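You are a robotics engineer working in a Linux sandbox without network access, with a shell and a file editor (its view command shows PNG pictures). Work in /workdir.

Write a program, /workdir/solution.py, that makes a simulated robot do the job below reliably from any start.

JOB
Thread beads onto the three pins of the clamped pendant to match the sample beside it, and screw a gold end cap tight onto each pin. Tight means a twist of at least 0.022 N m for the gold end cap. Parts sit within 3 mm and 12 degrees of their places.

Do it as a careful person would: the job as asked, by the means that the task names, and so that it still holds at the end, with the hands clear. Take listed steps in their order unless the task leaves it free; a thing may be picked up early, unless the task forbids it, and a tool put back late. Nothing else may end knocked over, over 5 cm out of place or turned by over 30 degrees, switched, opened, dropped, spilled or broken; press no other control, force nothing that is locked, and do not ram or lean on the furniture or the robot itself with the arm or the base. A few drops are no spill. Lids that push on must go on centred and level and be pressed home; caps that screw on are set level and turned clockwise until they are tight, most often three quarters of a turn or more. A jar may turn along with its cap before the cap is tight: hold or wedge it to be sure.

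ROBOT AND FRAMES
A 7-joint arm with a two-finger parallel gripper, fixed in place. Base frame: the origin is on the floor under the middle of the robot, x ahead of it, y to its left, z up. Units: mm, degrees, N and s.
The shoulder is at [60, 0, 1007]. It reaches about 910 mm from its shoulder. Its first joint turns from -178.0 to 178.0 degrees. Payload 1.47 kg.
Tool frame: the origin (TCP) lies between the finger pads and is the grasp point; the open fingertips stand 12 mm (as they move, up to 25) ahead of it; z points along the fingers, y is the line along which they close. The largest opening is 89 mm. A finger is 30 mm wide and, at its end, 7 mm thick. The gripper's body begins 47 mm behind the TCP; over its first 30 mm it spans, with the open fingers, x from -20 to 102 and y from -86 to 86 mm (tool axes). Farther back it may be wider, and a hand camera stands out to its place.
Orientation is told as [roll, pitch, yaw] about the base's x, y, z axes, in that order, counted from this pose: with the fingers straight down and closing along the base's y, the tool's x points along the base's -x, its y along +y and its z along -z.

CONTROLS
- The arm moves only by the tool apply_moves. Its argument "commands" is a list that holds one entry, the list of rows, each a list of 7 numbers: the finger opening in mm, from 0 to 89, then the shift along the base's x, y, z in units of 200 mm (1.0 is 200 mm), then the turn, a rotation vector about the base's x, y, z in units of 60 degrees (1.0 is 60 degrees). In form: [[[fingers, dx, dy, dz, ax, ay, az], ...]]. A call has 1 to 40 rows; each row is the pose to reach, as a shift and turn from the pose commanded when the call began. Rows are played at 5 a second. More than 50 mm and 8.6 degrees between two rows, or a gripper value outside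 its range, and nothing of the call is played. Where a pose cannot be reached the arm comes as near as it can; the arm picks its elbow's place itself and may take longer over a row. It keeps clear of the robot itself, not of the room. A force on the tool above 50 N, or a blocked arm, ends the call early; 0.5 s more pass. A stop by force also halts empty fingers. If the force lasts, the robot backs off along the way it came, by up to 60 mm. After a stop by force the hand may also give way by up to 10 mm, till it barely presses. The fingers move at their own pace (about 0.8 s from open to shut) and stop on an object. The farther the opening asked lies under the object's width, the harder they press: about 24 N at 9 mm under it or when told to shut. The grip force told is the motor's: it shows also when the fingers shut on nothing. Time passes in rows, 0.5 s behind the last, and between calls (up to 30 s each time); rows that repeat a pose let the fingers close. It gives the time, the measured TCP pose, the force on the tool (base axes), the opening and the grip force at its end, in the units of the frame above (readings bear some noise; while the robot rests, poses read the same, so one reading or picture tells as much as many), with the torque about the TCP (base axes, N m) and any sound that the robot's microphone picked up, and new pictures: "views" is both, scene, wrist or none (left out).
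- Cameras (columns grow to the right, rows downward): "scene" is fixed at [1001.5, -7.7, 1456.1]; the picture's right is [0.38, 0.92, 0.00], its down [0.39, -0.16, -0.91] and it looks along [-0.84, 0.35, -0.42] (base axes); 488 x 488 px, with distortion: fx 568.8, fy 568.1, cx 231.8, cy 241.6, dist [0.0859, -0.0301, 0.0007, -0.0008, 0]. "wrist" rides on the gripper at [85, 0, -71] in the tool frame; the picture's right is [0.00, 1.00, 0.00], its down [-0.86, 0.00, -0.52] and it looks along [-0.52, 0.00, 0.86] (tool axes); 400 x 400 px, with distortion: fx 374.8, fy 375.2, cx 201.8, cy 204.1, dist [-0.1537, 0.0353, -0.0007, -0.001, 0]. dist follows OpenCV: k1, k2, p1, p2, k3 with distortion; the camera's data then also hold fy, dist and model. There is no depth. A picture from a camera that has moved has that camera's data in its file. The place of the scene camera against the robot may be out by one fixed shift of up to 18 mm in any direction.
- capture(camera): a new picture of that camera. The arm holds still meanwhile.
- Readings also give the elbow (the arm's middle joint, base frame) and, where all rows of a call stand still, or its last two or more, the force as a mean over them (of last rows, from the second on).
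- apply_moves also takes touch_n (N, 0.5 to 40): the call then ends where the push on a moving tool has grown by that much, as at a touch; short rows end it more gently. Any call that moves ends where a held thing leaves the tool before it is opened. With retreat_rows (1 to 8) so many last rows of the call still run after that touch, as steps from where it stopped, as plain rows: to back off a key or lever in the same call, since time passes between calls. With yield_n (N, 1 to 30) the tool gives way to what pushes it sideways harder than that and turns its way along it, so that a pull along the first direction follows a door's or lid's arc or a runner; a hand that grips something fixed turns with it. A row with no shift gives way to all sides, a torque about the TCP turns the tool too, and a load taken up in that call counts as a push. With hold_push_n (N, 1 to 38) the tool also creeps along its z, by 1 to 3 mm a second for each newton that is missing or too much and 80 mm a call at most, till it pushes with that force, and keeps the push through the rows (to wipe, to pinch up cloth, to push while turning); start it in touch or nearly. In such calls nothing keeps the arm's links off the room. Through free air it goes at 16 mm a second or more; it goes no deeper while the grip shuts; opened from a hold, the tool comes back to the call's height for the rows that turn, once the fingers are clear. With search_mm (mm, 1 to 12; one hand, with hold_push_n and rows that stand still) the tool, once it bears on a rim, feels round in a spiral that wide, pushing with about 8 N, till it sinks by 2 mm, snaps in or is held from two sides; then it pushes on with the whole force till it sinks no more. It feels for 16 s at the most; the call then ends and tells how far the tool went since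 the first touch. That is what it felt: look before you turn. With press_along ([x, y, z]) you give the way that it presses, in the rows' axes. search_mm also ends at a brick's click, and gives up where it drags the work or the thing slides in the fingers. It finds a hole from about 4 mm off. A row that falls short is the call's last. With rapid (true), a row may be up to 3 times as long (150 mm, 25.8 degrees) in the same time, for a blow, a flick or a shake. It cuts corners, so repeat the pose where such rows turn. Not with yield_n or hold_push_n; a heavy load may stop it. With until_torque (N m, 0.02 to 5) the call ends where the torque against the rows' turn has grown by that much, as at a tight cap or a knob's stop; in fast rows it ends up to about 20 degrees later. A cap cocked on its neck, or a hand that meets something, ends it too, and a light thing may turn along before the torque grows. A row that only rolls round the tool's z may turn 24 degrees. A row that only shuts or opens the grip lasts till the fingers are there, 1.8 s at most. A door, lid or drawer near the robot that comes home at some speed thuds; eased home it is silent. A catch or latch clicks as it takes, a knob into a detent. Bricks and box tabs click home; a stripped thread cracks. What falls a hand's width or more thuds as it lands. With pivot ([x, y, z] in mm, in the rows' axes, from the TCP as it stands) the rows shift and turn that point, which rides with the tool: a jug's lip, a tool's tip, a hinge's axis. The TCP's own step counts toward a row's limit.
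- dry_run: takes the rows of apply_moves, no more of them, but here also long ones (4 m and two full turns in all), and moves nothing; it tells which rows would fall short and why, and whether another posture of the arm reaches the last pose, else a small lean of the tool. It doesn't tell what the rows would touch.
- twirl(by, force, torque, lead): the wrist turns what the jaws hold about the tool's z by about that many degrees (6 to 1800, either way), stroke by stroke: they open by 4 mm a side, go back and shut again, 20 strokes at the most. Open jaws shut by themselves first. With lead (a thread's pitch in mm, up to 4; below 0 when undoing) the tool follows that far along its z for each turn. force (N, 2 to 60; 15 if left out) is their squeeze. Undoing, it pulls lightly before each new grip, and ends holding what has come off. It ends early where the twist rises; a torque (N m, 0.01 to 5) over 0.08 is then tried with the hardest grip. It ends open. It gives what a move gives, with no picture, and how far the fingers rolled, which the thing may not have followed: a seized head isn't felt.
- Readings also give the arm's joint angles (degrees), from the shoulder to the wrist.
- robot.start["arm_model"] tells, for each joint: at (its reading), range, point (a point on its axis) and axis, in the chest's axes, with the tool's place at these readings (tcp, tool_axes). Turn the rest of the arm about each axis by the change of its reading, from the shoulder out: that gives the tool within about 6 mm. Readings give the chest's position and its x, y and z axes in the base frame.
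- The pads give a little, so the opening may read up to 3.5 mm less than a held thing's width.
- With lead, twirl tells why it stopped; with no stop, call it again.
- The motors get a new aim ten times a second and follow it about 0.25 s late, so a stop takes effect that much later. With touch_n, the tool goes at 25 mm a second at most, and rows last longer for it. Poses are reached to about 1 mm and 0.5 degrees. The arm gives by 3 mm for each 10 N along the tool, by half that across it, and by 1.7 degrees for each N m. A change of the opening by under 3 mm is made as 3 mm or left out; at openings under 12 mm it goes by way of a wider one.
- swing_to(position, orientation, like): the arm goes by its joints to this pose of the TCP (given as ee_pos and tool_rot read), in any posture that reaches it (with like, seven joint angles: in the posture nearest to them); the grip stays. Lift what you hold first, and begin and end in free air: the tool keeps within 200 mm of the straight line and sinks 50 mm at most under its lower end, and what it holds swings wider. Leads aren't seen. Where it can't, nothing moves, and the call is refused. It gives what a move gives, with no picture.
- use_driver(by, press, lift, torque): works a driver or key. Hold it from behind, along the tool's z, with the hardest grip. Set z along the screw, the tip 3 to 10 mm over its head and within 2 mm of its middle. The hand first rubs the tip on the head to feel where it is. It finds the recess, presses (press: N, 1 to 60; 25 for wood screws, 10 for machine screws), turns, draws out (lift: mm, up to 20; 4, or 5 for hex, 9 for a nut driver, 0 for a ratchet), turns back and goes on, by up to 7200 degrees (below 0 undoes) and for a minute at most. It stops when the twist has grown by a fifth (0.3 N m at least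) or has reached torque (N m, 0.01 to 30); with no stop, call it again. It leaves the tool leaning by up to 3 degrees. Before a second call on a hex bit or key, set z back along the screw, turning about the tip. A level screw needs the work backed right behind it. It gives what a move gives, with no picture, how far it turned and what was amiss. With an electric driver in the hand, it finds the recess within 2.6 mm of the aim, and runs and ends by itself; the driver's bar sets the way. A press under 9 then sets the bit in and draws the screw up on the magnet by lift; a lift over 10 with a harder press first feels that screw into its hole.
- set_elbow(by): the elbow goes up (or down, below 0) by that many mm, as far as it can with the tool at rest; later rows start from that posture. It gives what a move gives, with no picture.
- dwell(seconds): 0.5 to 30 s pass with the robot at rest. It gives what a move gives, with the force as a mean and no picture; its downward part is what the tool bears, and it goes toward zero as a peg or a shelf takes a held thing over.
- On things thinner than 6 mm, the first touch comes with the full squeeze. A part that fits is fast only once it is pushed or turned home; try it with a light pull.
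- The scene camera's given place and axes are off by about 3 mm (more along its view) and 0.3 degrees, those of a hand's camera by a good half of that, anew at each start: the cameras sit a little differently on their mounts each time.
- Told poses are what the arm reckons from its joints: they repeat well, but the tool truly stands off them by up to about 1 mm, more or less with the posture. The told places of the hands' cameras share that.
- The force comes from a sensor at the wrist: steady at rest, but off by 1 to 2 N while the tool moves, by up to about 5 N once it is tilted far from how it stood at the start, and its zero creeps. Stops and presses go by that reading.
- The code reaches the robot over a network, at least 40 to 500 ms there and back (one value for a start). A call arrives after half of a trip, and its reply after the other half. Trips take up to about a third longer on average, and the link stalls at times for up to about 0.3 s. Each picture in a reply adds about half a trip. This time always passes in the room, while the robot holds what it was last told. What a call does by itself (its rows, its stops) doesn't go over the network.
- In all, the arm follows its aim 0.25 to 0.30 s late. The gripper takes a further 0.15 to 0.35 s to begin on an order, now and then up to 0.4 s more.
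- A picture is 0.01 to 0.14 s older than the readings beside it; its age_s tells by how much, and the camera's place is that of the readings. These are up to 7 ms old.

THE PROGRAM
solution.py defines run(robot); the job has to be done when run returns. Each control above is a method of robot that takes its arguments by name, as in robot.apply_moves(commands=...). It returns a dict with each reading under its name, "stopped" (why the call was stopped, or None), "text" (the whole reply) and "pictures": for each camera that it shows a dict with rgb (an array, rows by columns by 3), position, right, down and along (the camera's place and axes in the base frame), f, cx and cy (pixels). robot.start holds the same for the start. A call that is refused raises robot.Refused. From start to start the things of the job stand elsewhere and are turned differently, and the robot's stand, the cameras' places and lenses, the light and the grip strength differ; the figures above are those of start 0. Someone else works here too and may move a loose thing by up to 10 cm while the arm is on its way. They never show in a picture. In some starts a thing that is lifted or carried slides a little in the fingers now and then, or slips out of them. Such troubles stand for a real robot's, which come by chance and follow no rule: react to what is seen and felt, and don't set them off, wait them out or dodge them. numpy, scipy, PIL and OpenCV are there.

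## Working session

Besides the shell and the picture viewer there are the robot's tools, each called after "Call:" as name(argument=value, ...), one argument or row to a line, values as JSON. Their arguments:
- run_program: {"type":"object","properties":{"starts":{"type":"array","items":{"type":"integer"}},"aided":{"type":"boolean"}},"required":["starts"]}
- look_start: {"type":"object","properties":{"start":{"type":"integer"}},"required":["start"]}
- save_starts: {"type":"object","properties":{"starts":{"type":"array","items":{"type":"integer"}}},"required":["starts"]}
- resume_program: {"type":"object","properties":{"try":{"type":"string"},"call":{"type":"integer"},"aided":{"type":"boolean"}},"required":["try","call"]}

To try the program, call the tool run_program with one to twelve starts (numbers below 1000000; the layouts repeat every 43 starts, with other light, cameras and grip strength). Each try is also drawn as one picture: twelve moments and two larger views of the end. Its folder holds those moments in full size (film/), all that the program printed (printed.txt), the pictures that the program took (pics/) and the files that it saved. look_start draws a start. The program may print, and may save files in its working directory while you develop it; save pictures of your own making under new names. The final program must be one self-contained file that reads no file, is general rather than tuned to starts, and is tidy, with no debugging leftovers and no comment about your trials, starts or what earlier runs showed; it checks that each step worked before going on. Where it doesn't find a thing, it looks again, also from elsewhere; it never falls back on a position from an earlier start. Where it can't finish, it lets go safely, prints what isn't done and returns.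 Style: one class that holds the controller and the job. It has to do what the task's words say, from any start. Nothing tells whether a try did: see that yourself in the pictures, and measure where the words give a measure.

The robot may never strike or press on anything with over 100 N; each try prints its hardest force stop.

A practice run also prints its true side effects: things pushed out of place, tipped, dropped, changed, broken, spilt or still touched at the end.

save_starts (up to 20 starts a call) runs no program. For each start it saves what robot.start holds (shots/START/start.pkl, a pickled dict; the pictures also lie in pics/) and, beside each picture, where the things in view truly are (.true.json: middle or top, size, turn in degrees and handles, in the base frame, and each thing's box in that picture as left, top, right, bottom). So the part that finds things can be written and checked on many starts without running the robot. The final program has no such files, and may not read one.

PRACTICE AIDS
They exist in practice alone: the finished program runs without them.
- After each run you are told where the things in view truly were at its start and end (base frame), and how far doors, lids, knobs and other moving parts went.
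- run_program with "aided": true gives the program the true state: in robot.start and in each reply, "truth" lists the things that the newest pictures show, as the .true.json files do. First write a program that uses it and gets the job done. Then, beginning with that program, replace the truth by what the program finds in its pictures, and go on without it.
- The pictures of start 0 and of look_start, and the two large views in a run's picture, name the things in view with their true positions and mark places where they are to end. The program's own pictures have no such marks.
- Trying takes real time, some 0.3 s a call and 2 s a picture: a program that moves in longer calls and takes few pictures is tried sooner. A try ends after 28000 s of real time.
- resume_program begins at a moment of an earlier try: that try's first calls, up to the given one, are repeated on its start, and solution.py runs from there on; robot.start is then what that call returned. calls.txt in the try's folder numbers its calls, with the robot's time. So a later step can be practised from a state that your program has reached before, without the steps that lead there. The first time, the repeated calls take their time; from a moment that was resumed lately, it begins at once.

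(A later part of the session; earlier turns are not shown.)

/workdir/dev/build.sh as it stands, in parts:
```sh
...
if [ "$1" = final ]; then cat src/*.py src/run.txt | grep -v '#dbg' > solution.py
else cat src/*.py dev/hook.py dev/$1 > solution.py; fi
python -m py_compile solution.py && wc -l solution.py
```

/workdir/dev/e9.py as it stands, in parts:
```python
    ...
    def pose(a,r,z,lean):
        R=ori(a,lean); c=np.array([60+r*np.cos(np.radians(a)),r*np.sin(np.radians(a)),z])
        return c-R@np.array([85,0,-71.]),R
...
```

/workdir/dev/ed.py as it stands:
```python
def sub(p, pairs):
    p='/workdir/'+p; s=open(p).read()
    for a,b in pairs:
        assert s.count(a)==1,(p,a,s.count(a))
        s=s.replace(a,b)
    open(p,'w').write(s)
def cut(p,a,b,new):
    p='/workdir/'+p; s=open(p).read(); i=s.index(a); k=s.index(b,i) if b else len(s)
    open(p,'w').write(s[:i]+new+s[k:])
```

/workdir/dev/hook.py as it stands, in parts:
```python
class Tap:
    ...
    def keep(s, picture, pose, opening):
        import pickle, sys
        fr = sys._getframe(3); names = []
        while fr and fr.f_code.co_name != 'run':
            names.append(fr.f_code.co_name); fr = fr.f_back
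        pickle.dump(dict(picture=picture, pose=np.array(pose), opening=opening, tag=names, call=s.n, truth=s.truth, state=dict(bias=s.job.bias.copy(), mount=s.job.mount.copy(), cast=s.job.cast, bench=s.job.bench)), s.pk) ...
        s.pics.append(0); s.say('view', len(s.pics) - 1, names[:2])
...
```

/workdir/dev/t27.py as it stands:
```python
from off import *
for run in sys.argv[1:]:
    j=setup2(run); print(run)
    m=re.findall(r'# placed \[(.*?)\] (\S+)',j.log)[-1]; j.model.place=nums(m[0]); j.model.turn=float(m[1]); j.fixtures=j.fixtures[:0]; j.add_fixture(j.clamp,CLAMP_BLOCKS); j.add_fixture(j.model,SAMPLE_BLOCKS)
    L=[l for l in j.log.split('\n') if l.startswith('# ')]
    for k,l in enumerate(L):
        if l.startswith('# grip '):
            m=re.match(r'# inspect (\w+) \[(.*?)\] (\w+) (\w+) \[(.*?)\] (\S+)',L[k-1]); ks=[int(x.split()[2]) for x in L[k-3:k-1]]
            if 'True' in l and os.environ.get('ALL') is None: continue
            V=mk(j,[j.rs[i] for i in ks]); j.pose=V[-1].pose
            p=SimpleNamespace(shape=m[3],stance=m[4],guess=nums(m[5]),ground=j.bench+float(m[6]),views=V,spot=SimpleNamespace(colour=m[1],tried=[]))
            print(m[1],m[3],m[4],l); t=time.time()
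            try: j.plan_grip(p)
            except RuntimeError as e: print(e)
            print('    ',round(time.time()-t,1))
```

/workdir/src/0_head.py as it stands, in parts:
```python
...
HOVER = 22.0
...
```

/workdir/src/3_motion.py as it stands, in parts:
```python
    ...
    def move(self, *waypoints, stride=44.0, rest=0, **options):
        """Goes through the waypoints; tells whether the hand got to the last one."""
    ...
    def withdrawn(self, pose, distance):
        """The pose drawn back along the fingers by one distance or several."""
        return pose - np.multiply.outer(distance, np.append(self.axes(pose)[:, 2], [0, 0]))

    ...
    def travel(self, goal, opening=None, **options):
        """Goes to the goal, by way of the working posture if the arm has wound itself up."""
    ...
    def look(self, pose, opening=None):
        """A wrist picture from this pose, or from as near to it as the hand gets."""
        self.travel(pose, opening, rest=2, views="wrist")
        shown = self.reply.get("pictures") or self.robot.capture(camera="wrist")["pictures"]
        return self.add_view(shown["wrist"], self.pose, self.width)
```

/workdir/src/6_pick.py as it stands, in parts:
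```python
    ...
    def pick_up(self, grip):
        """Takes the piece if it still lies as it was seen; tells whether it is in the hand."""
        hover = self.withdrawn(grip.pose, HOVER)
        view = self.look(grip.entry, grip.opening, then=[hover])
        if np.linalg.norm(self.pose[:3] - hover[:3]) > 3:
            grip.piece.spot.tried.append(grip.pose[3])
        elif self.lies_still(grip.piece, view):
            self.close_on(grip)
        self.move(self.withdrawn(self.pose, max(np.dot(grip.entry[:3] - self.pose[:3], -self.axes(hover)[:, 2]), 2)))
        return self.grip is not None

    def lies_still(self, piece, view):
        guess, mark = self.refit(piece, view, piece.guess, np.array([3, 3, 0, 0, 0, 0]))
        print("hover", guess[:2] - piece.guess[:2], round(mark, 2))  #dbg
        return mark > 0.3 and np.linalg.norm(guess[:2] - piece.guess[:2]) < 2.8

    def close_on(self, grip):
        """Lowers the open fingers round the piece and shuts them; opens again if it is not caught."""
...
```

```bash
cd /workdir/dev; python - <<'E'
from ed import *
cut('src/6_pick.py','''        hover = self.withdrawn(grip.pose, HOVER)''','    def lies_still(','''        if not self.travel(grip.entry, grip.opening):
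            grip.piece.spot.tried.append(grip.pose[3])
            return False
        if (self.move(self.withdrawn(grip.pose, HOVER), stride=25, rest=1, views="wrist")
                and self.lies_still(grip.piece, self.picture())):
            self.close_on(grip)
        self.move(grip.entry, stride=25)
        return self.grip is not None

''')
sub('src/3_motion.py',[('''        self.travel(pose, opening, rest=2, views="wrist")
        shown =''','''        self.travel(pose, opening, rest=2, views="wrist")
        return self.picture()

    def picture(self):
        shown =''')])
sub('dev/hook.py',[("fr = sys._getframe(3); names = []","fr = sys._getframe(3); names = []\n        if fr.f_code.co_name == 'look': fr = fr.f_back")])
E
python t27.py 019_start{0,2,5,40}
```

```text
019_start0
pink barrel standing # grip [321.18 229.09 973.   -45.   -20.  ] [ 2.35 -0.   22.09] False -20 147 0.42Traceback (most recent call last):
  File "/workdir/dev/t27.py", line 13, in <module>
    try: j.plan_grip(p)
         ~~~~~~~~~~~^^^
  File "/workdir/dev/built.py", line 1089, in plan_grip
    + 25 * max(6 - self.clearance(descent[:1], opening[k], others)[0], 0))
                                  ^^^^^^^
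NameError: name 'descent' is not defined
```

```bash
cd /workdir/dev; sed -i 's/self.clearance(descent\[:1\], opening\[k\], others)/self.clearance(poses[[k]], opening[k], others)/' ../src/6_pick.py; python t27.py 019_start{0,2,5,40}; python -c "import pyflakes" ; python -c "import pylint"; python -c "import ruff"
```

```text
019_start0
pink barrel standing # grip [321.18 229.09 973.   -45.   -20.  ] [ 2.35 -0.   22.09] False -20 147 0.42
grip [322.94 223.28 971.89 -60.   -12.  ] [-6.58 -0.   22.3 ] False -12  148 room 8.6 0.42
entry [325.22 219.32 993.4  -60.   -12.  ]
     0.7
pink barrel standing # grip [331.7  356.13 967.49  45.   -12.  ] [-5.1   0.   22.03] False -12 139 0.33
grip [331.7  356.13 967.49  45.   -12.  ] [-5.11  0.   22.02] False -12  138 room 13.2 0.33
entry [334.93 359.36 989.    45.   -12.  ]
     0.3
purple hexagonal leaning # grip [405.96 142.6  974.16 130.14 -30.  ] [ 8.86  0.   24.75] False -55 333 1.0
grip [406.51 141.95 973.56 130.14 -20.  ] [ 5.03 -0.   25.06] False -45  274 room 6.8 1.0
entry [401.66 147.7  994.23 130.14 -20.  ]
     0.1
019_start2
pink barrel standing # grip [240.1  457.08 967.15  45.    -7.  ] [-6.52 -0.   20.49] False -7 131 0.23
grip [235.31 456.54 966.5   75.     0.  ] [-6.   -0.   18.89] True 0  105 room 5.8 0.59
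entry [235.31 456.54 988.5   75.     0.  ]
     0.3
teal cube standing # grip [206.03 237.97 968.42  70.63  20.  ] [ 1.54 -0.   24.57] False 20 172 0.16
grip [194.61 252.43 967.39 160.63 -12.  ] [-10.76   0.    24.29] False -12  148 room 7.4 0.14
entry [ 184.41  256.01 1018.25  160.63  -12.  ]
     0.3
pink round lying # grip [199.35 400.31 967.94 138.02 -20.  ] [-4.97 -0.   23.9 ] False 70 599 0.88
grip [197.6  401.88 968.53 138.02 -30.  ] [-2.49 -0.   26.09] False 60  668 room 4.7 0.96
entry [ 183.85  414.25 1000.57  138.02  -30.  ]
     0.2
pink round lying # grip [200.5  399.44 968.03 136.97 -20.  ] [-3.56 -0.   23.39] False 70 664 1.0
grip [197.69 402.07 968.63 136.97 -30.  ] [-2.48  0.   26.1 ] False 60  659 room 5.0 0.96
entry [ 184.17  414.7  1000.67  136.97  -30.  ]
     0.2
019_start5
pink barrel standing # grip [256.68 364.03 969.04 -75.   -20.  ] [ 2.35  0.   22.09] False -20 521 1.0
grip [256.9  363.21 969.63 -75.   -30.  ] [ 5.71 -0.   22.28] False -30  425 room 4.4 1.0
entry [ 261.69  345.34 1001.67  -75.    -30.  ]
     1.2
teal cube standing # grip [205.76 329.57 969.37  77.56  40.  ] [-6.11  0.   24.68] False 40 163 0.43
grip [205.75 329.57 969.33  77.56  40.  ] [-6.09  0.   24.66] False 40  163 room 12.1 0.41
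entry [202.7  315.76 986.19  77.56  40.  ]
     0.3
019_start40
purple hexagonal standing # grip [ 421.94 -183.11  969.42   67.84  -20.  ] [-1.36  0.   25.04] False -20 539 1.0
grip [ 425.34 -174.78  969.46   67.84  -20.  ] [-9.81 -0.   28.15] False -20  515 room 0.2 0.54
entry [ 428.18 -167.81  990.13   67.84  -20.  ]
     0.9
pale cube lying # grip [489.16 232.13 968.91 -21.41 -20.  ] [-2.9   0.   25.21] False 70 181 0.5
grip [489.16 232.14 968.96 -21.41 -20.  ] [-2.88 -0.   25.25] False 70  183 room 40.4 0.5
entry [496.17 229.39 989.63 -21.41 -20.  ]
     0.0
gold cap lying # grip [ 418.43 -105.21  971.37    3.49   -7.  ] [-9.32  0.   22.35] False 83 234 0.17
grip [ 418.43 -105.21  971.35    3.49   -7.  ] [-9.32  0.   22.33] False 83  235 room 11.2 0.17
entry [ 421.11 -105.05  993.18    3.49   -7.  ]
     0.0Traceback (most recent call last):
  File "<string>", line 1, in <module>
    import pyflakes
ModuleNotFoundError: No module named 'pyflakes'
Traceback (most recent call last):
  File "<string>", line 1, in <module>
    import pylint
ModuleNotFoundError: No module named 'pylint'
Traceback (most recent call last):
  File "<string>", line 1, in <module>
    import ruff
ModuleNotFoundError: No module named 'ruff'
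```

```bash
cd /workdir; wc -l src/*; cat src/0_head.py src/1_geom.py
```

```text
   89 src/0_head.py
   25 src/1_geom.py
  172 src/2_vision.py
  217 src/3_motion.py
  212 src/4_setup.py
  293 src/5_fit.py
  172 src/6_pick.py
  182 src/7_job.py
    4 src/run.txt
 1366 total
"""Threads beads onto the clamped pendant to match the sample, and screws on the end caps.

Lengths are in mm and angles in degrees. A pose of the hand is [x, y, z, heading, lean]: the
heading is the bearing of the tool's x (the camera's side), and the lean tips the fingers
toward that bearing, so the fingers always close along a level line.
"""
from itertools import product
from types import SimpleNamespace

import cv2
import numpy as np
from scipy import ndimage
from scipy.optimize import least_squares
from scipy.spatial.transform import Rotation

UP = np.array([0.0, 0.0, 1.0])

# The hand, in tool axes.
FINGERTIP = 24.4
FINGER_HALF_WIDTH = 15.0
WIDE_OPEN = 88.0
CAMERA_PLACE = np.array([85.0, 0.0, -71.0])
CAMERA_TILT = 31.0
HOVER = 22.0

# Log-chroma (red against green, yellow against blue) as seen beside the neutral bench.
COLOURS = {
    "pink": (0.29, 0.12), "teal": (-0.82, -0.35), "purple": (0.43, -0.47),
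    "blue": (-0.20, -0.75), "gold": (0.18, 0.54), "pale": (0.015, 0.08),
}

# Number of flat sides (0 for round), and the outline as (radius, height) about the middle.
SHAPES = {
    "barrel": (0, [(5.9, -7.5), (6.6, -3.75), (6.8, 0.0), (6.6, 3.75), (5.9, 7.5)]),
    "round": (0, [(6.2, -6.75), (7.4, -4.5), (8.1, -2.25), (8.3, 0.0), (8.1, 2.25), (7.4, 4.5),
                  (6.2, 6.75)]),
    "ribbed": (0, [(5.6, -4.5), (7.0, -2.2), (7.5, 0.0), (7.0, 2.2), (5.6, 4.5)]),
    "cube": (4, [(8.2, -6.5), (9.0, -5.8), (9.0, 5.8), (8.2, 6.5)]),
    "hexagonal": (6, [(7.8, -6.0), (8.7, -5.2), (8.7, 5.2), (7.8, 6.0)]),
    "cap": (0, [(6.0, -7.1), (6.0, 1.6), (5.6, 3.7), (4.3, 5.5), (2.3, 6.7), (0.0, 7.1)]),
}
BORE_RADIUS = 2.2
BORE_SINK = 0.5
BOARD = 5.0

# An outline is traced on rays from the piece's middle, and predicted from its tangents.
RAY_ANGLES = np.arange(0.0, 360.0, 9.0)
RAY_STEPS = np.arange(0.0, 17.0, 0.2)
NORMAL_ANGLES = np.arange(0.0, 360.0, 3.0)
NEAR_NORMALS = (3 * np.arange(40)[:, None] + np.arange(-20, 21)) % 120
NEAR_COSINES = np.cos(np.radians(3.0 * np.arange(-20, 21))).astype(np.float32)

# The pendant: where its pins stand along it, and heights above the bench.
PIN_PLACES = (-34.0, 0.0, 34.0)
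SEAT_HEIGHT = 69.5
MIDDLE_PIN_HEIGHT = 140.0
TALLEST = 150.0

# What stands tall, as blocks of (half length, half width, foot, top).
CLAMP_BLOCKS = [(38, 12, 6, 8), (33, 22, 6, 8), (23, 32, 6, 8), (12, 38, 6, 8), (20, 20, 8, 45),
                (30, 16, 30, 62), (9, 30, 35, 60), (43, 8, 55, 128), (9, 9, 128, TALLEST)]
SAMPLE_BLOCKS = [(46, 31, 8, 46), (43, 9, 46, 128), (9, 9, 128, TALLEST)]

# Screwing a cap on: half a stroke's angle, the fingers' openings, and the twist taken as tight (N m).
STROKE = 135.0
CAP_OPEN = 18.0
CAP_SQUEEZE = 4.5
CAP_TORQUE = 0.045


class PendantJob:
    """The arm's controller, the hand camera's vision and the steps of the job."""

    def __init__(self, robot):
        self.robot = robot
        self.shoulder = np.add(robot.start["chest position"], robot.start["arm_model"]["point"][1])
        self.bench = self.shoulder[2] - 70
        self.cast = np.zeros(2, np.float32)
        self.mount = np.zeros(6)
        self.bias = np.zeros(6)
        self.opening = WIDE_OPEN
        self.fixtures = np.empty((0, 3))
        self.spots = []
        self.pins = []
        self.grip = None
        self.random = np.random.default_rng(0)
        self.aim = None
        self.note(robot.start)

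    # ------------------------------------------------------------------ geometry

    @staticmethod
    def wrap(angle, period=360.0):
        return (angle + period / 2) % period - period / 2

    @staticmethod
    def unit(bearing):
        angle = np.radians(bearing)
        return np.stack([np.cos(angle), np.sin(angle), np.zeros_like(angle)], -1)

    @staticmethod
    def bearing(vector):
        return np.degrees(np.arctan2(vector[..., 1], vector[..., 0]))

    def plan_axes(self, turn):
        """Rows: the level direction of this bearing, and the one to its left."""
        return self.unit(np.array([turn, turn + 90.0]))

    def axes(self, pose):
        """The tool's x, y and z as the columns of a matrix, for one pose or many."""
        ahead, lean = self.unit(pose[..., 3]), np.radians(pose[..., 4])[..., None]
        return np.stack([ahead * np.cos(lean) + UP * np.sin(lean), self.unit(pose[..., 3] - 90),
                         ahead * np.sin(lean) - UP * np.cos(lean)], -1)
```

```bash
cd /workdir; cat src/2_vision.py src/3_motion.py
```

```text
    # ------------------------------------------------------------------ pictures

    def add_view(self, picture, pose, opening):
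        """Keeps a wrist picture together with its geometry, brightness and chroma."""
        rgb = picture["rgb"].astype(np.float32)
        log = np.log(cv2.GaussianBlur(rgb, (0, 0), 0.7) + 4)
        light = log.mean(2)
        red, green, blue = np.moveaxis(log, 2, 0)
        x, y = (ndimage.gaussian_filter(np.log(rgb + 12), (0.8, 0.8, 0), order=order)
                for order in ((0, 1, 0), (1, 0, 0)))
        edges = np.dstack([(x * x).sum(2), (x * y).sum(2), (y * y).sum(2)])
        edges /= ndimage.maximum_filter(edges[..., 0] + edges[..., 2], 5)[..., None] + 0.02 ** 2
        view = SimpleNamespace(
            edges=edges, rgb=rgb, light=light - np.percentile(light, 85), pose=np.array(pose),
            chroma=np.dstack([red - green, (red + green) / 2 - blue]) - self.cast,
            told_place=np.array(picture["position"], float),
            told_axes=np.array([picture[k] for k in ("right", "down", "along")], float),
            focal=np.array([picture["f"], picture.get("fy", picture["f"])]),
            centre=np.array([picture["cx"], picture["cy"]]),
            dist=np.array(picture.get("dist", np.zeros(5)), float))
        self.mount_camera(view, self.mount)
        self.robot.keep(picture, pose, opening)  #dbg
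        view.clear = np.ones(light.shape, np.float32)
        for side in (-1, 1):
            finger = np.array(list(product((-17, 17), (opening / 2 - 0.5, opening / 2 + 14),
                                           (-12, FINGERTIP + 2)))) * [1, side, 1]
            pixels = self.project(view, pose[:3] + finger @ self.axes(pose).T)
            cv2.fillConvexPoly(view.clear, cv2.convexHull(pixels.astype(np.int32)), 0)
        return view

    def mount_camera(self, view, mount):
        """Corrects a view's place and axes by the bias, and by the camera's set on its mount."""
        tool = self.axes(view.pose)
        view.place = view.told_place + self.bias[:3] + tool @ mount[:3]
        turn = Rotation.from_rotvec(self.bias[3:] + tool @ mount[3:], degrees=True)
        view.axes = turn.apply(view.told_axes)

    def measure_bias(self, views):
        """The error in the camera's told pose that does not turn with the hand, from opposed views."""
        gaps = []
        for view in views:
            up, right, along = self.axes(view.pose - [0, 0, 0, 0, CAMERA_TILT]).T
            turn = Rotation.from_matrix(np.array([right, -up, along]).T @ view.told_axes)
            place = view.pose[:3] + self.axes(view.pose) @ CAMERA_PLACE
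            gaps.append([*(place - view.told_place), *turn.as_rotvec(degrees=True)])
        self.bias = np.mean(gaps, 0)
        print("bias", self.bias, np.std(gaps, 0))  #dbg

    @staticmethod
    def project(view, points):
        local = (points - view.place) @ view.axes.T
        depth = np.maximum(local[..., 2], 1.0)
        x, y = np.clip(local[..., 0] / depth, -1, 1), np.clip(local[..., 1] / depth, -1, 1)
        k1, k2, p1, p2, k3 = view.dist
        r2 = x * x + y * y
        gain = 1 + r2 * (k1 + r2 * (k2 + r2 * k3))
        bent = np.stack([x * gain + 2 * p1 * x * y + p2 * (r2 + 2 * x * x),
                         y * gain + 2 * p2 * x * y + p1 * (r2 + 2 * y * y)], -1)
        return bent * view.focal + view.centre

    def sample(self, view, image, points):
        """The image's values where the points are seen, and whether they are in sight."""
        pixels = self.project(view, points).astype(np.float32)
        table = pixels.reshape(-1, pixels.shape[-2], 2)
        values = cv2.remap(np.asarray(image, np.float32), table, None, cv2.INTER_LINEAR,
                           borderMode=cv2.BORDER_REPLICATE)
        seen = cv2.remap(view.clear, table, None, cv2.INTER_LINEAR) > 0.99
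        return values.reshape(points.shape[:-1] + image.shape[2:]), seen.reshape(points.shape[:-1])

    @staticmethod
    def level_grid(middle, reach, step, height):
        ticks = np.arange(-reach, reach + step / 2, step)
        x, y = np.meshgrid(middle[0] + ticks, middle[1] + ticks, indexing="ij")
        return np.dstack([x, y, np.full_like(x, height)])

    @staticmethod
    def tint(chroma, colour):
        """How surely each chroma is of this colour, from 0 to 1."""
        typical = np.array(COLOURS[colour], np.float32)
        size = np.linalg.norm(typical)
        amount = chroma @ typical / size ** 2
        astray = np.abs(chroma @ (typical[::-1] * [1, -1])) / size ** 2
        return (np.clip((amount - 0.25) / 0.35, 0, 1) * np.clip((3.0 - amount) / 0.5, 0, 1)
                * np.clip((0.4 * amount + 0.04 / size - astray) / 0.15, 0, 1))

    def feature(self, view, name):
        """How surely each pixel is dark, plain (bench or board) or of a colour, from 0 to 1."""
        if name in COLOURS:
            return self.tint(view.chroma, name)
        dark = np.clip((-0.85 - view.light) / 0.3, 0, 1)
        if name == "dark":
            return dark
        return (1 - dark) * np.clip((0.09 - np.linalg.norm(view.chroma, axis=2)) / 0.04, 0, 1)

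    def balance_colours(self, views):
        """Takes the colour of the bright parts of these views as neutral from now on."""
        shift = np.median(np.concatenate([v.chroma[v.light > -0.3] for v in views]), axis=0)
        self.cast = self.cast + shift
        for view in views:
            view.chroma = view.chroma - shift

    def measure_bench(self, views, middle):
        """The height at which the edges in several views lie best upon one another."""
        edges = [np.minimum(ndimage.gaussian_gradient_magnitude(v.light, 1.2), 0.04) for v in views]
        heights = self.shoulder[2] + np.arange(-160.0, 30.0, 1.0)
        agreement = []
        for height in heights:
            grid = self.level_grid(middle, 240, 3, height)
            maps = [self.sample(v, e, grid) for v, e in zip(views, edges)]
            agreement.append(sum(
                np.corrcoef(a[seen_a & seen_b], b[seen_a & seen_b])[0, 1]
                for (a, seen_a), (b, seen_b) in zip(maps, maps[1:])))
        return heights[np.nanargmax(agreement)]

    def locate(self, views, pattern, middle, reach=480, step=3):
        """Finds a thing given as groups of (feature, height, plan points), all of which must show.

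        Returns its place on the bench, its turn, and how well it matched (0 to 1).
        """
        layers = []
        for name, height, _ in pattern:
            grid = self.level_grid(middle, reach, step, self.bench + height)
            maps = [self.sample(v, cv2.GaussianBlur(self.feature(v, name), (0, 0), 1.5), grid)
                    for v in views]
            layers.append((sum(m * seen for m, seen in maps)
                           / (sum(seen for _, seen in maps) + 0.3)).astype(np.float32))
        best = SimpleNamespace(match=-1.0)
        for turn in np.arange(0.0, 180.0, 4.0):
            match = 1.0
            for layer, (_, _, points) in zip(layers, pattern):
                shifts = np.array(points) @ self.plan_axes(turn)[:, :2] / step
                match = match * np.mean([cv2.warpAffine(
                    layer, np.array([[1, 0, -j], [0, 1, -i]]), layer.shape) for i, j in shifts], 0)
            cell = np.unravel_index(match.argmax(), match.shape)
            if match[cell] ** (1 / len(pattern)) > best.match:
                best = SimpleNamespace(match=match[cell] ** (1 / len(pattern)), turn=turn,
                                       place=np.append(grid[cell][:2], self.bench))
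        return best

    def spot_pieces(self, view):
        """Bead-sized patches of colour that lie on the open bench in this view."""
        height = self.bench + 9
        distance = (height - view.place[2]) / view.axes[2, 2]
        grid = self.level_grid(view.place + distance * view.axes[2], round(0.7 * distance), 1,
                               height)
        chroma, seen = self.sample(view, view.chroma, grid)
        plain, _ = self.sample(view, self.feature(view, "plain"), grid)
        coded = np.clip(128 + 1000 * chroma * (plain > 0.3)[..., None], 0, 255).astype(np.uint8)
        chroma = chroma - (np.dstack([cv2.medianBlur(coded[..., k].copy(), 41)
                                      for k in (0, 1)]) - 128.0) / 1000
        span = np.hypot(*np.mgrid[-17:18, -17:18])

        def mean_over(zone, image):
            return cv2.filter2D((image * seen).astype(np.float32), -1, zone / zone.sum(),
                                borderType=cv2.BORDER_CONSTANT)

        core, ring = span <= 6, (span >= 13) & (span <= 17)
        around = np.maximum(mean_over(ring, seen), 0.6)
        free = np.clip(mean_over(ring, plain) / around / 0.7, 0, 1) * (mean_over(core, seen) > 0.99)
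        spots = []
        for colour in COLOURS:
            tint = self.tint(chroma, colour)
            score = (mean_over(core, tint) - 1.5 * mean_over(ring, tint) / around) * free
            score = cv2.GaussianBlur(score, (0, 0), 2.5)
            peaks = (score > 0.45) & (score == ndimage.maximum_filter(score, 15))
            spots += [SimpleNamespace(place=place, colour=colour, strength=strength, shape=None,
                                      tried=[])
                      for place, strength in zip(grid[peaks], score[peaks])]
        spots.sort(key=lambda spot: -spot.strength)
        return [spot for k, spot in enumerate(spots)
                if all(np.linalg.norm(spot.place - other.place) > 11 for other in spots[:k])]

    # ------------------------------------------------------------------ moving

    def azimuth(self, point):
        return self.bearing(point[..., :2] - self.shoulder[:2])

    def unwound(self, pose):
        """The same pose with its heading counted from straight out, as the last joint turns."""
        pose = np.array(pose, float)
        outward = self.azimuth(pose)
        pose[..., 3] = outward + self.wrap(pose[..., 3] - outward)
        return pose

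    def note(self, reply):
        """Takes in a reply's readings, and keeps track of the pose that was last commanded."""
        self.reply = reply
        place = np.array(reply["ee_pos"], float)
        turn = Rotation.from_euler("xyz", reply["tool_rot"], degrees=True) * Rotation.from_quat(
            [0, 1, 0, 0])
        tool = turn.as_matrix()
        self.pose = self.unwound([*place, self.bearing(tool[:, 1]) + 90,
                                  np.degrees(np.arctan2(tool[2, 0], -tool[2, 2]))])
        self.width = reply["gripper_width"]
        if self.aim is not None and not reply["stopped"]:
            lag, twist = place - self.aim[0], (turn * self.aim[1].inv()).as_rotvec(degrees=True)
            if np.linalg.norm(lag) < 1.2 and np.linalg.norm(twist) < 1.0:
                place = self.aim[0] + lag / 4
                turn = Rotation.from_rotvec(twist / 4, degrees=True) * self.aim[1]
        self.aim = place, turn
        return reply

    def aim_at(self, pose):
        self.aim = pose[:3], Rotation.from_matrix(self.axes(pose))

    def rows_for(self, poses):
        turns = Rotation.from_matrix(self.axes(poses)) * self.aim[1].inv()
        return np.column_stack([np.full(len(poses), self.opening), (poses[:, :3] - self.aim[0]) / 200,
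                                turns.as_rotvec(degrees=True) / 60]).tolist()

    def send(self, poses, **options):
        poses = np.array(poses, float)
        reply = self.robot.apply_moves(commands=[self.rows_for(poses)], **options)
        self.aim_at(poses[-1])
        return self.note(reply)

    def steps_along(self, waypoints, start=None, stride=44.0):
        """Poses, one row apart, on the straight lines through the waypoints."""
        steps, here = [], self.pose if start is None else start
        for goal in self.unwound(waypoints):
            gap = goal - here
            count = max(np.linalg.norm(gap[:3]) / stride, np.linalg.norm(gap[3:]) / 7.3)
            if count > 1e-3 or not steps:
                steps += list(np.linspace(here, goal, int(count) + 2)[1:])
            here = goal
        return np.array(steps)

    def move(self, *waypoints, stride=44.0, rest=0, **options):
        """Goes through the waypoints; tells whether the hand got to the last one."""
        steps = self.steps_along(waypoints, stride=stride)
        views = options.pop("views", "none")
        while len(steps):
            turned = np.linalg.norm(steps[:, 3:] - self.pose[3:], axis=1)
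            count = int(np.clip(np.argmax(np.append(turned, 999) > 100), 1, 36))
            part, steps = steps[:count], steps[count:]
            if not len(steps):
                part, options["views"] = np.vstack([part] + [part[-1]] * rest), views
            self.send(part, **options)
            if self.reply["stopped"] or np.linalg.norm(self.pose[:3] - part[-1, :3]) > 4:
                return False
        return abs(self.wrap(self.pose[3] - part[-1, 3])) + abs(self.pose[4] - part[-1, 4]) < 3

    def shifted(self, shift, pose=None):
        return (self.pose if pose is None else pose) + np.append(shift, [0, 0])

    def withdrawn(self, pose, distance):
        """The pose drawn back along the fingers by one distance or several."""
        return pose - np.multiply.outer(distance, np.append(self.axes(pose)[:, 2], [0, 0]))

    def set_fingers(self, opening, rest=1, **options):
        self.opening = opening
        self.note(self.robot.apply_moves(commands=[[[opening] + [0.0] * 6] * (1 + rest)], **options))

    def swing_home(self, azimuth):
        """Brings the arm into its working posture, elbow up, high over the bench."""
        pose = self.holding_pose(self.shoulder + 450 * self.unit(azimuth) + 340 * UP, CAMERA_PLACE,
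                                 azimuth, CAMERA_TILT)
        for _ in range(2):
            try:
                reply = self.robot.swing_to(
                    position=pose[:3].tolist(), like=[float(azimuth), -20.0, 0.0, 90.0, 0.0, 80.0, 0.0],
                    orientation=[0.0, CAMERA_TILT, float(self.wrap(azimuth - 180))])
                self.aim_at(pose)
                self.note(reply)
                return
            except self.robot.Refused:
                print("swing refused")  #dbg
                self.note(self.robot.set_elbow(by=200))
                self.move(self.raised(self.pose, self.lowest(pose)), pose)

    # ------------------------------------------------------------------ keeping clear

    @staticmethod
    def hand_boxes(opening):
        """Boxes round the hand as (least, greatest) corners in tool axes, for y of either sign."""
        half = opening / 2
        return np.array([
            [(-FINGER_HALF_WIDTH, -1, 3), (FINGER_HALF_WIDTH, half + 7, FINGERTIP)],
            [(-16, -1, -22), (16, half + 14, 3)],
            [(-20, -1, -47), (20, min(half + 45, 86), -22)],
            [(-22, -1, -77), (103, 86, -47)],
            [(-48, -1, -135), (108, 70, -77)],
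            [(-70, -1, -135), (-48, 45, -80)],
            [(-75, -1, -300), (75, 75, -135)]])

    def clearance(self, poses, opening, points):
        """For each pose, the gap between the hand and the nearest of the points."""
        gaps = np.full(len(poses), 99.0)
        if len(points):
            local = ((points - poses[:, None, :3]) @ self.axes(poses)).astype(np.float32)
            x, y, z = local[..., 0], np.abs(local[..., 1]), local[..., 2]
            for least, most in self.hand_boxes(opening).tolist():
                outside = np.maximum.reduce([least[0] - x, x - most[0], y - most[1],
                                             least[2] - z, z - most[2]])
                gaps = np.minimum(gaps, outside.min(1))
        return gaps

    def lowest(self, poses, first_box=0):
        """The height of the hand's lowest corner."""
        corners = np.array([(x, 0, z) for box in self.hand_boxes(WIDE_OPEN)[first_box:]
                            for x, z in product(box[:, 0], box[:, 2])])
        return poses[..., 2] + (self.axes(poses)[..., 2, :] @ corners.T).min(-1)

    def reach_left(self, poses):
        """How much farther the arm could stretch, fold or turn its last joint, whichever is least."""
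        along = self.axes(poses)[..., 2]
        wrist = poses[..., :3] - 247 * along - self.shoulder
        axial = np.sum(wrist * along, -1)
        radial = np.linalg.norm(wrist - axial[..., None] * along, axis=-1) - 76
        return np.minimum.reduce([
            630 - np.hypot(axial, radial), np.linalg.norm(wrist[..., :2], axis=-1) - 190,
            160 - np.abs(self.wrap(poses[..., 3] - self.bearing(wrist)))])

    def raised(self, pose, floor):
        """The pose lifted until the hand is above the floor, and drawn in as the reach requires."""
        pose = self.shifted(max(floor - self.lowest(pose), 0) * UP, pose)
        inward = np.outer(np.arange(0, 200, 5), np.append(-self.unit(self.azimuth(pose)), [0, 0]))
        return (pose + inward)[np.argmax(self.reach_left(pose + inward) > 0)]

    def way_to(self, goal, opening):
        """Waypoints of the lowest way to the goal that keeps clear of the clamp and the sample."""
        ends = self.clearance(np.array([self.pose, goal]), opening, self.fixtures)
        for height in (35, 70, 105, TALLEST + 15):
            way = [self.raised(pose, self.bench + height) for pose in (self.pose, goal)] + [goal]
            steps = self.steps_along(way, stride=12)
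            if (self.clearance(steps, opening, self.fixtures).min() > min(12, ends.min() - 1)
                    and self.reach_left(steps).min() > -10):
                break
        return way

    def travel(self, goal, opening=None, **options):
        """Goes to the goal, by way of the working posture if the arm has wound itself up."""
        self.opening = self.opening if opening is None else opening
        joints = self.reply["joint angles"]
        for afresh in (abs(joints[2]) > (50 if self.grip is None else 85) or joints[5] < 8, True):
            if afresh:
                self.move(self.raised(self.pose, self.bench + TALLEST + 70))
                self.swing_home(self.azimuth(goal))
            if self.move(*self.way_to(self.unwound(goal), max(self.opening, self.width)), **options):
                return True
            print("travel short", self.pose, goal, self.reply["stopped"])  #dbg
            if self.reply["stopped"]:
                break
        return False

    def lower(self, *stages, touch=3.0, along=-UP):
        """Goes straight on in stages of (distance, step); tells whether something stopped it."""
        depths = [0.0]
        for distance, step in stages:
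            if distance > 0:
                depths += list(depths[-1] + np.linspace(0, distance, int(distance / step) + 2)[1:])
        poses = np.append(self.aim[0], self.pose[3:]) + np.outer(depths[1:] + depths[-1:], [*along, 0, 0])
        return bool(self.send(poses, touch_n=touch)["stopped"])

    def rise(self, height):
        self.move(self.raised(self.pose, self.lowest(self.pose) + height))

    def add_fixture(self, thing, blocks):
        """Enters a tall thing as blocks of (half length, half width, foot, top) about its place."""
        for length, width, foot, top in blocks:
            x, y, z = np.meshgrid(*(np.linspace(a, b, int((b - a) / 9) + 2) for a, b in (
                (-length, length), (-width, width), (foot, top))))
            shell = (abs(x) == length) | (abs(y) == width) | (z == top)
            points = np.column_stack([x[shell], y[shell]]) @ self.plan_axes(thing.turn)
            self.fixtures = np.vstack([self.fixtures, thing.place + points + np.outer(z[shell], UP)])

    # ------------------------------------------------------------------ looking

    def holding_pose(self, place, local, heading, lean=0.0):
        """The hand's pose that brings a point given in tool axes to this place."""
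        pose = np.array([*place, heading, lean], float)
        pose[:3] -= self.axes(pose) @ local
        return pose

    def viewing_pose(self, target, heading, lean, distance, right=0.0, down=0.0):
        """The pose from which the target is seen at this distance, so far off the picture's middle."""
        looking = self.axes(np.array([0, 0, 0, heading, lean - CAMERA_TILT], float))
        place = target - looking @ [-down, right, distance]
        return self.holding_pose(place, CAMERA_PLACE, heading, lean)

    def look(self, pose, opening=None):
        """A wrist picture from this pose, or from as near to it as the hand gets."""
        self.travel(pose, opening, rest=2, views="wrist")
        return self.picture()

    def picture(self):
        shown = self.reply.get("pictures") or self.robot.capture(camera="wrist")["pictures"]
        return self.add_view(shown["wrist"], self.pose, self.width)
```

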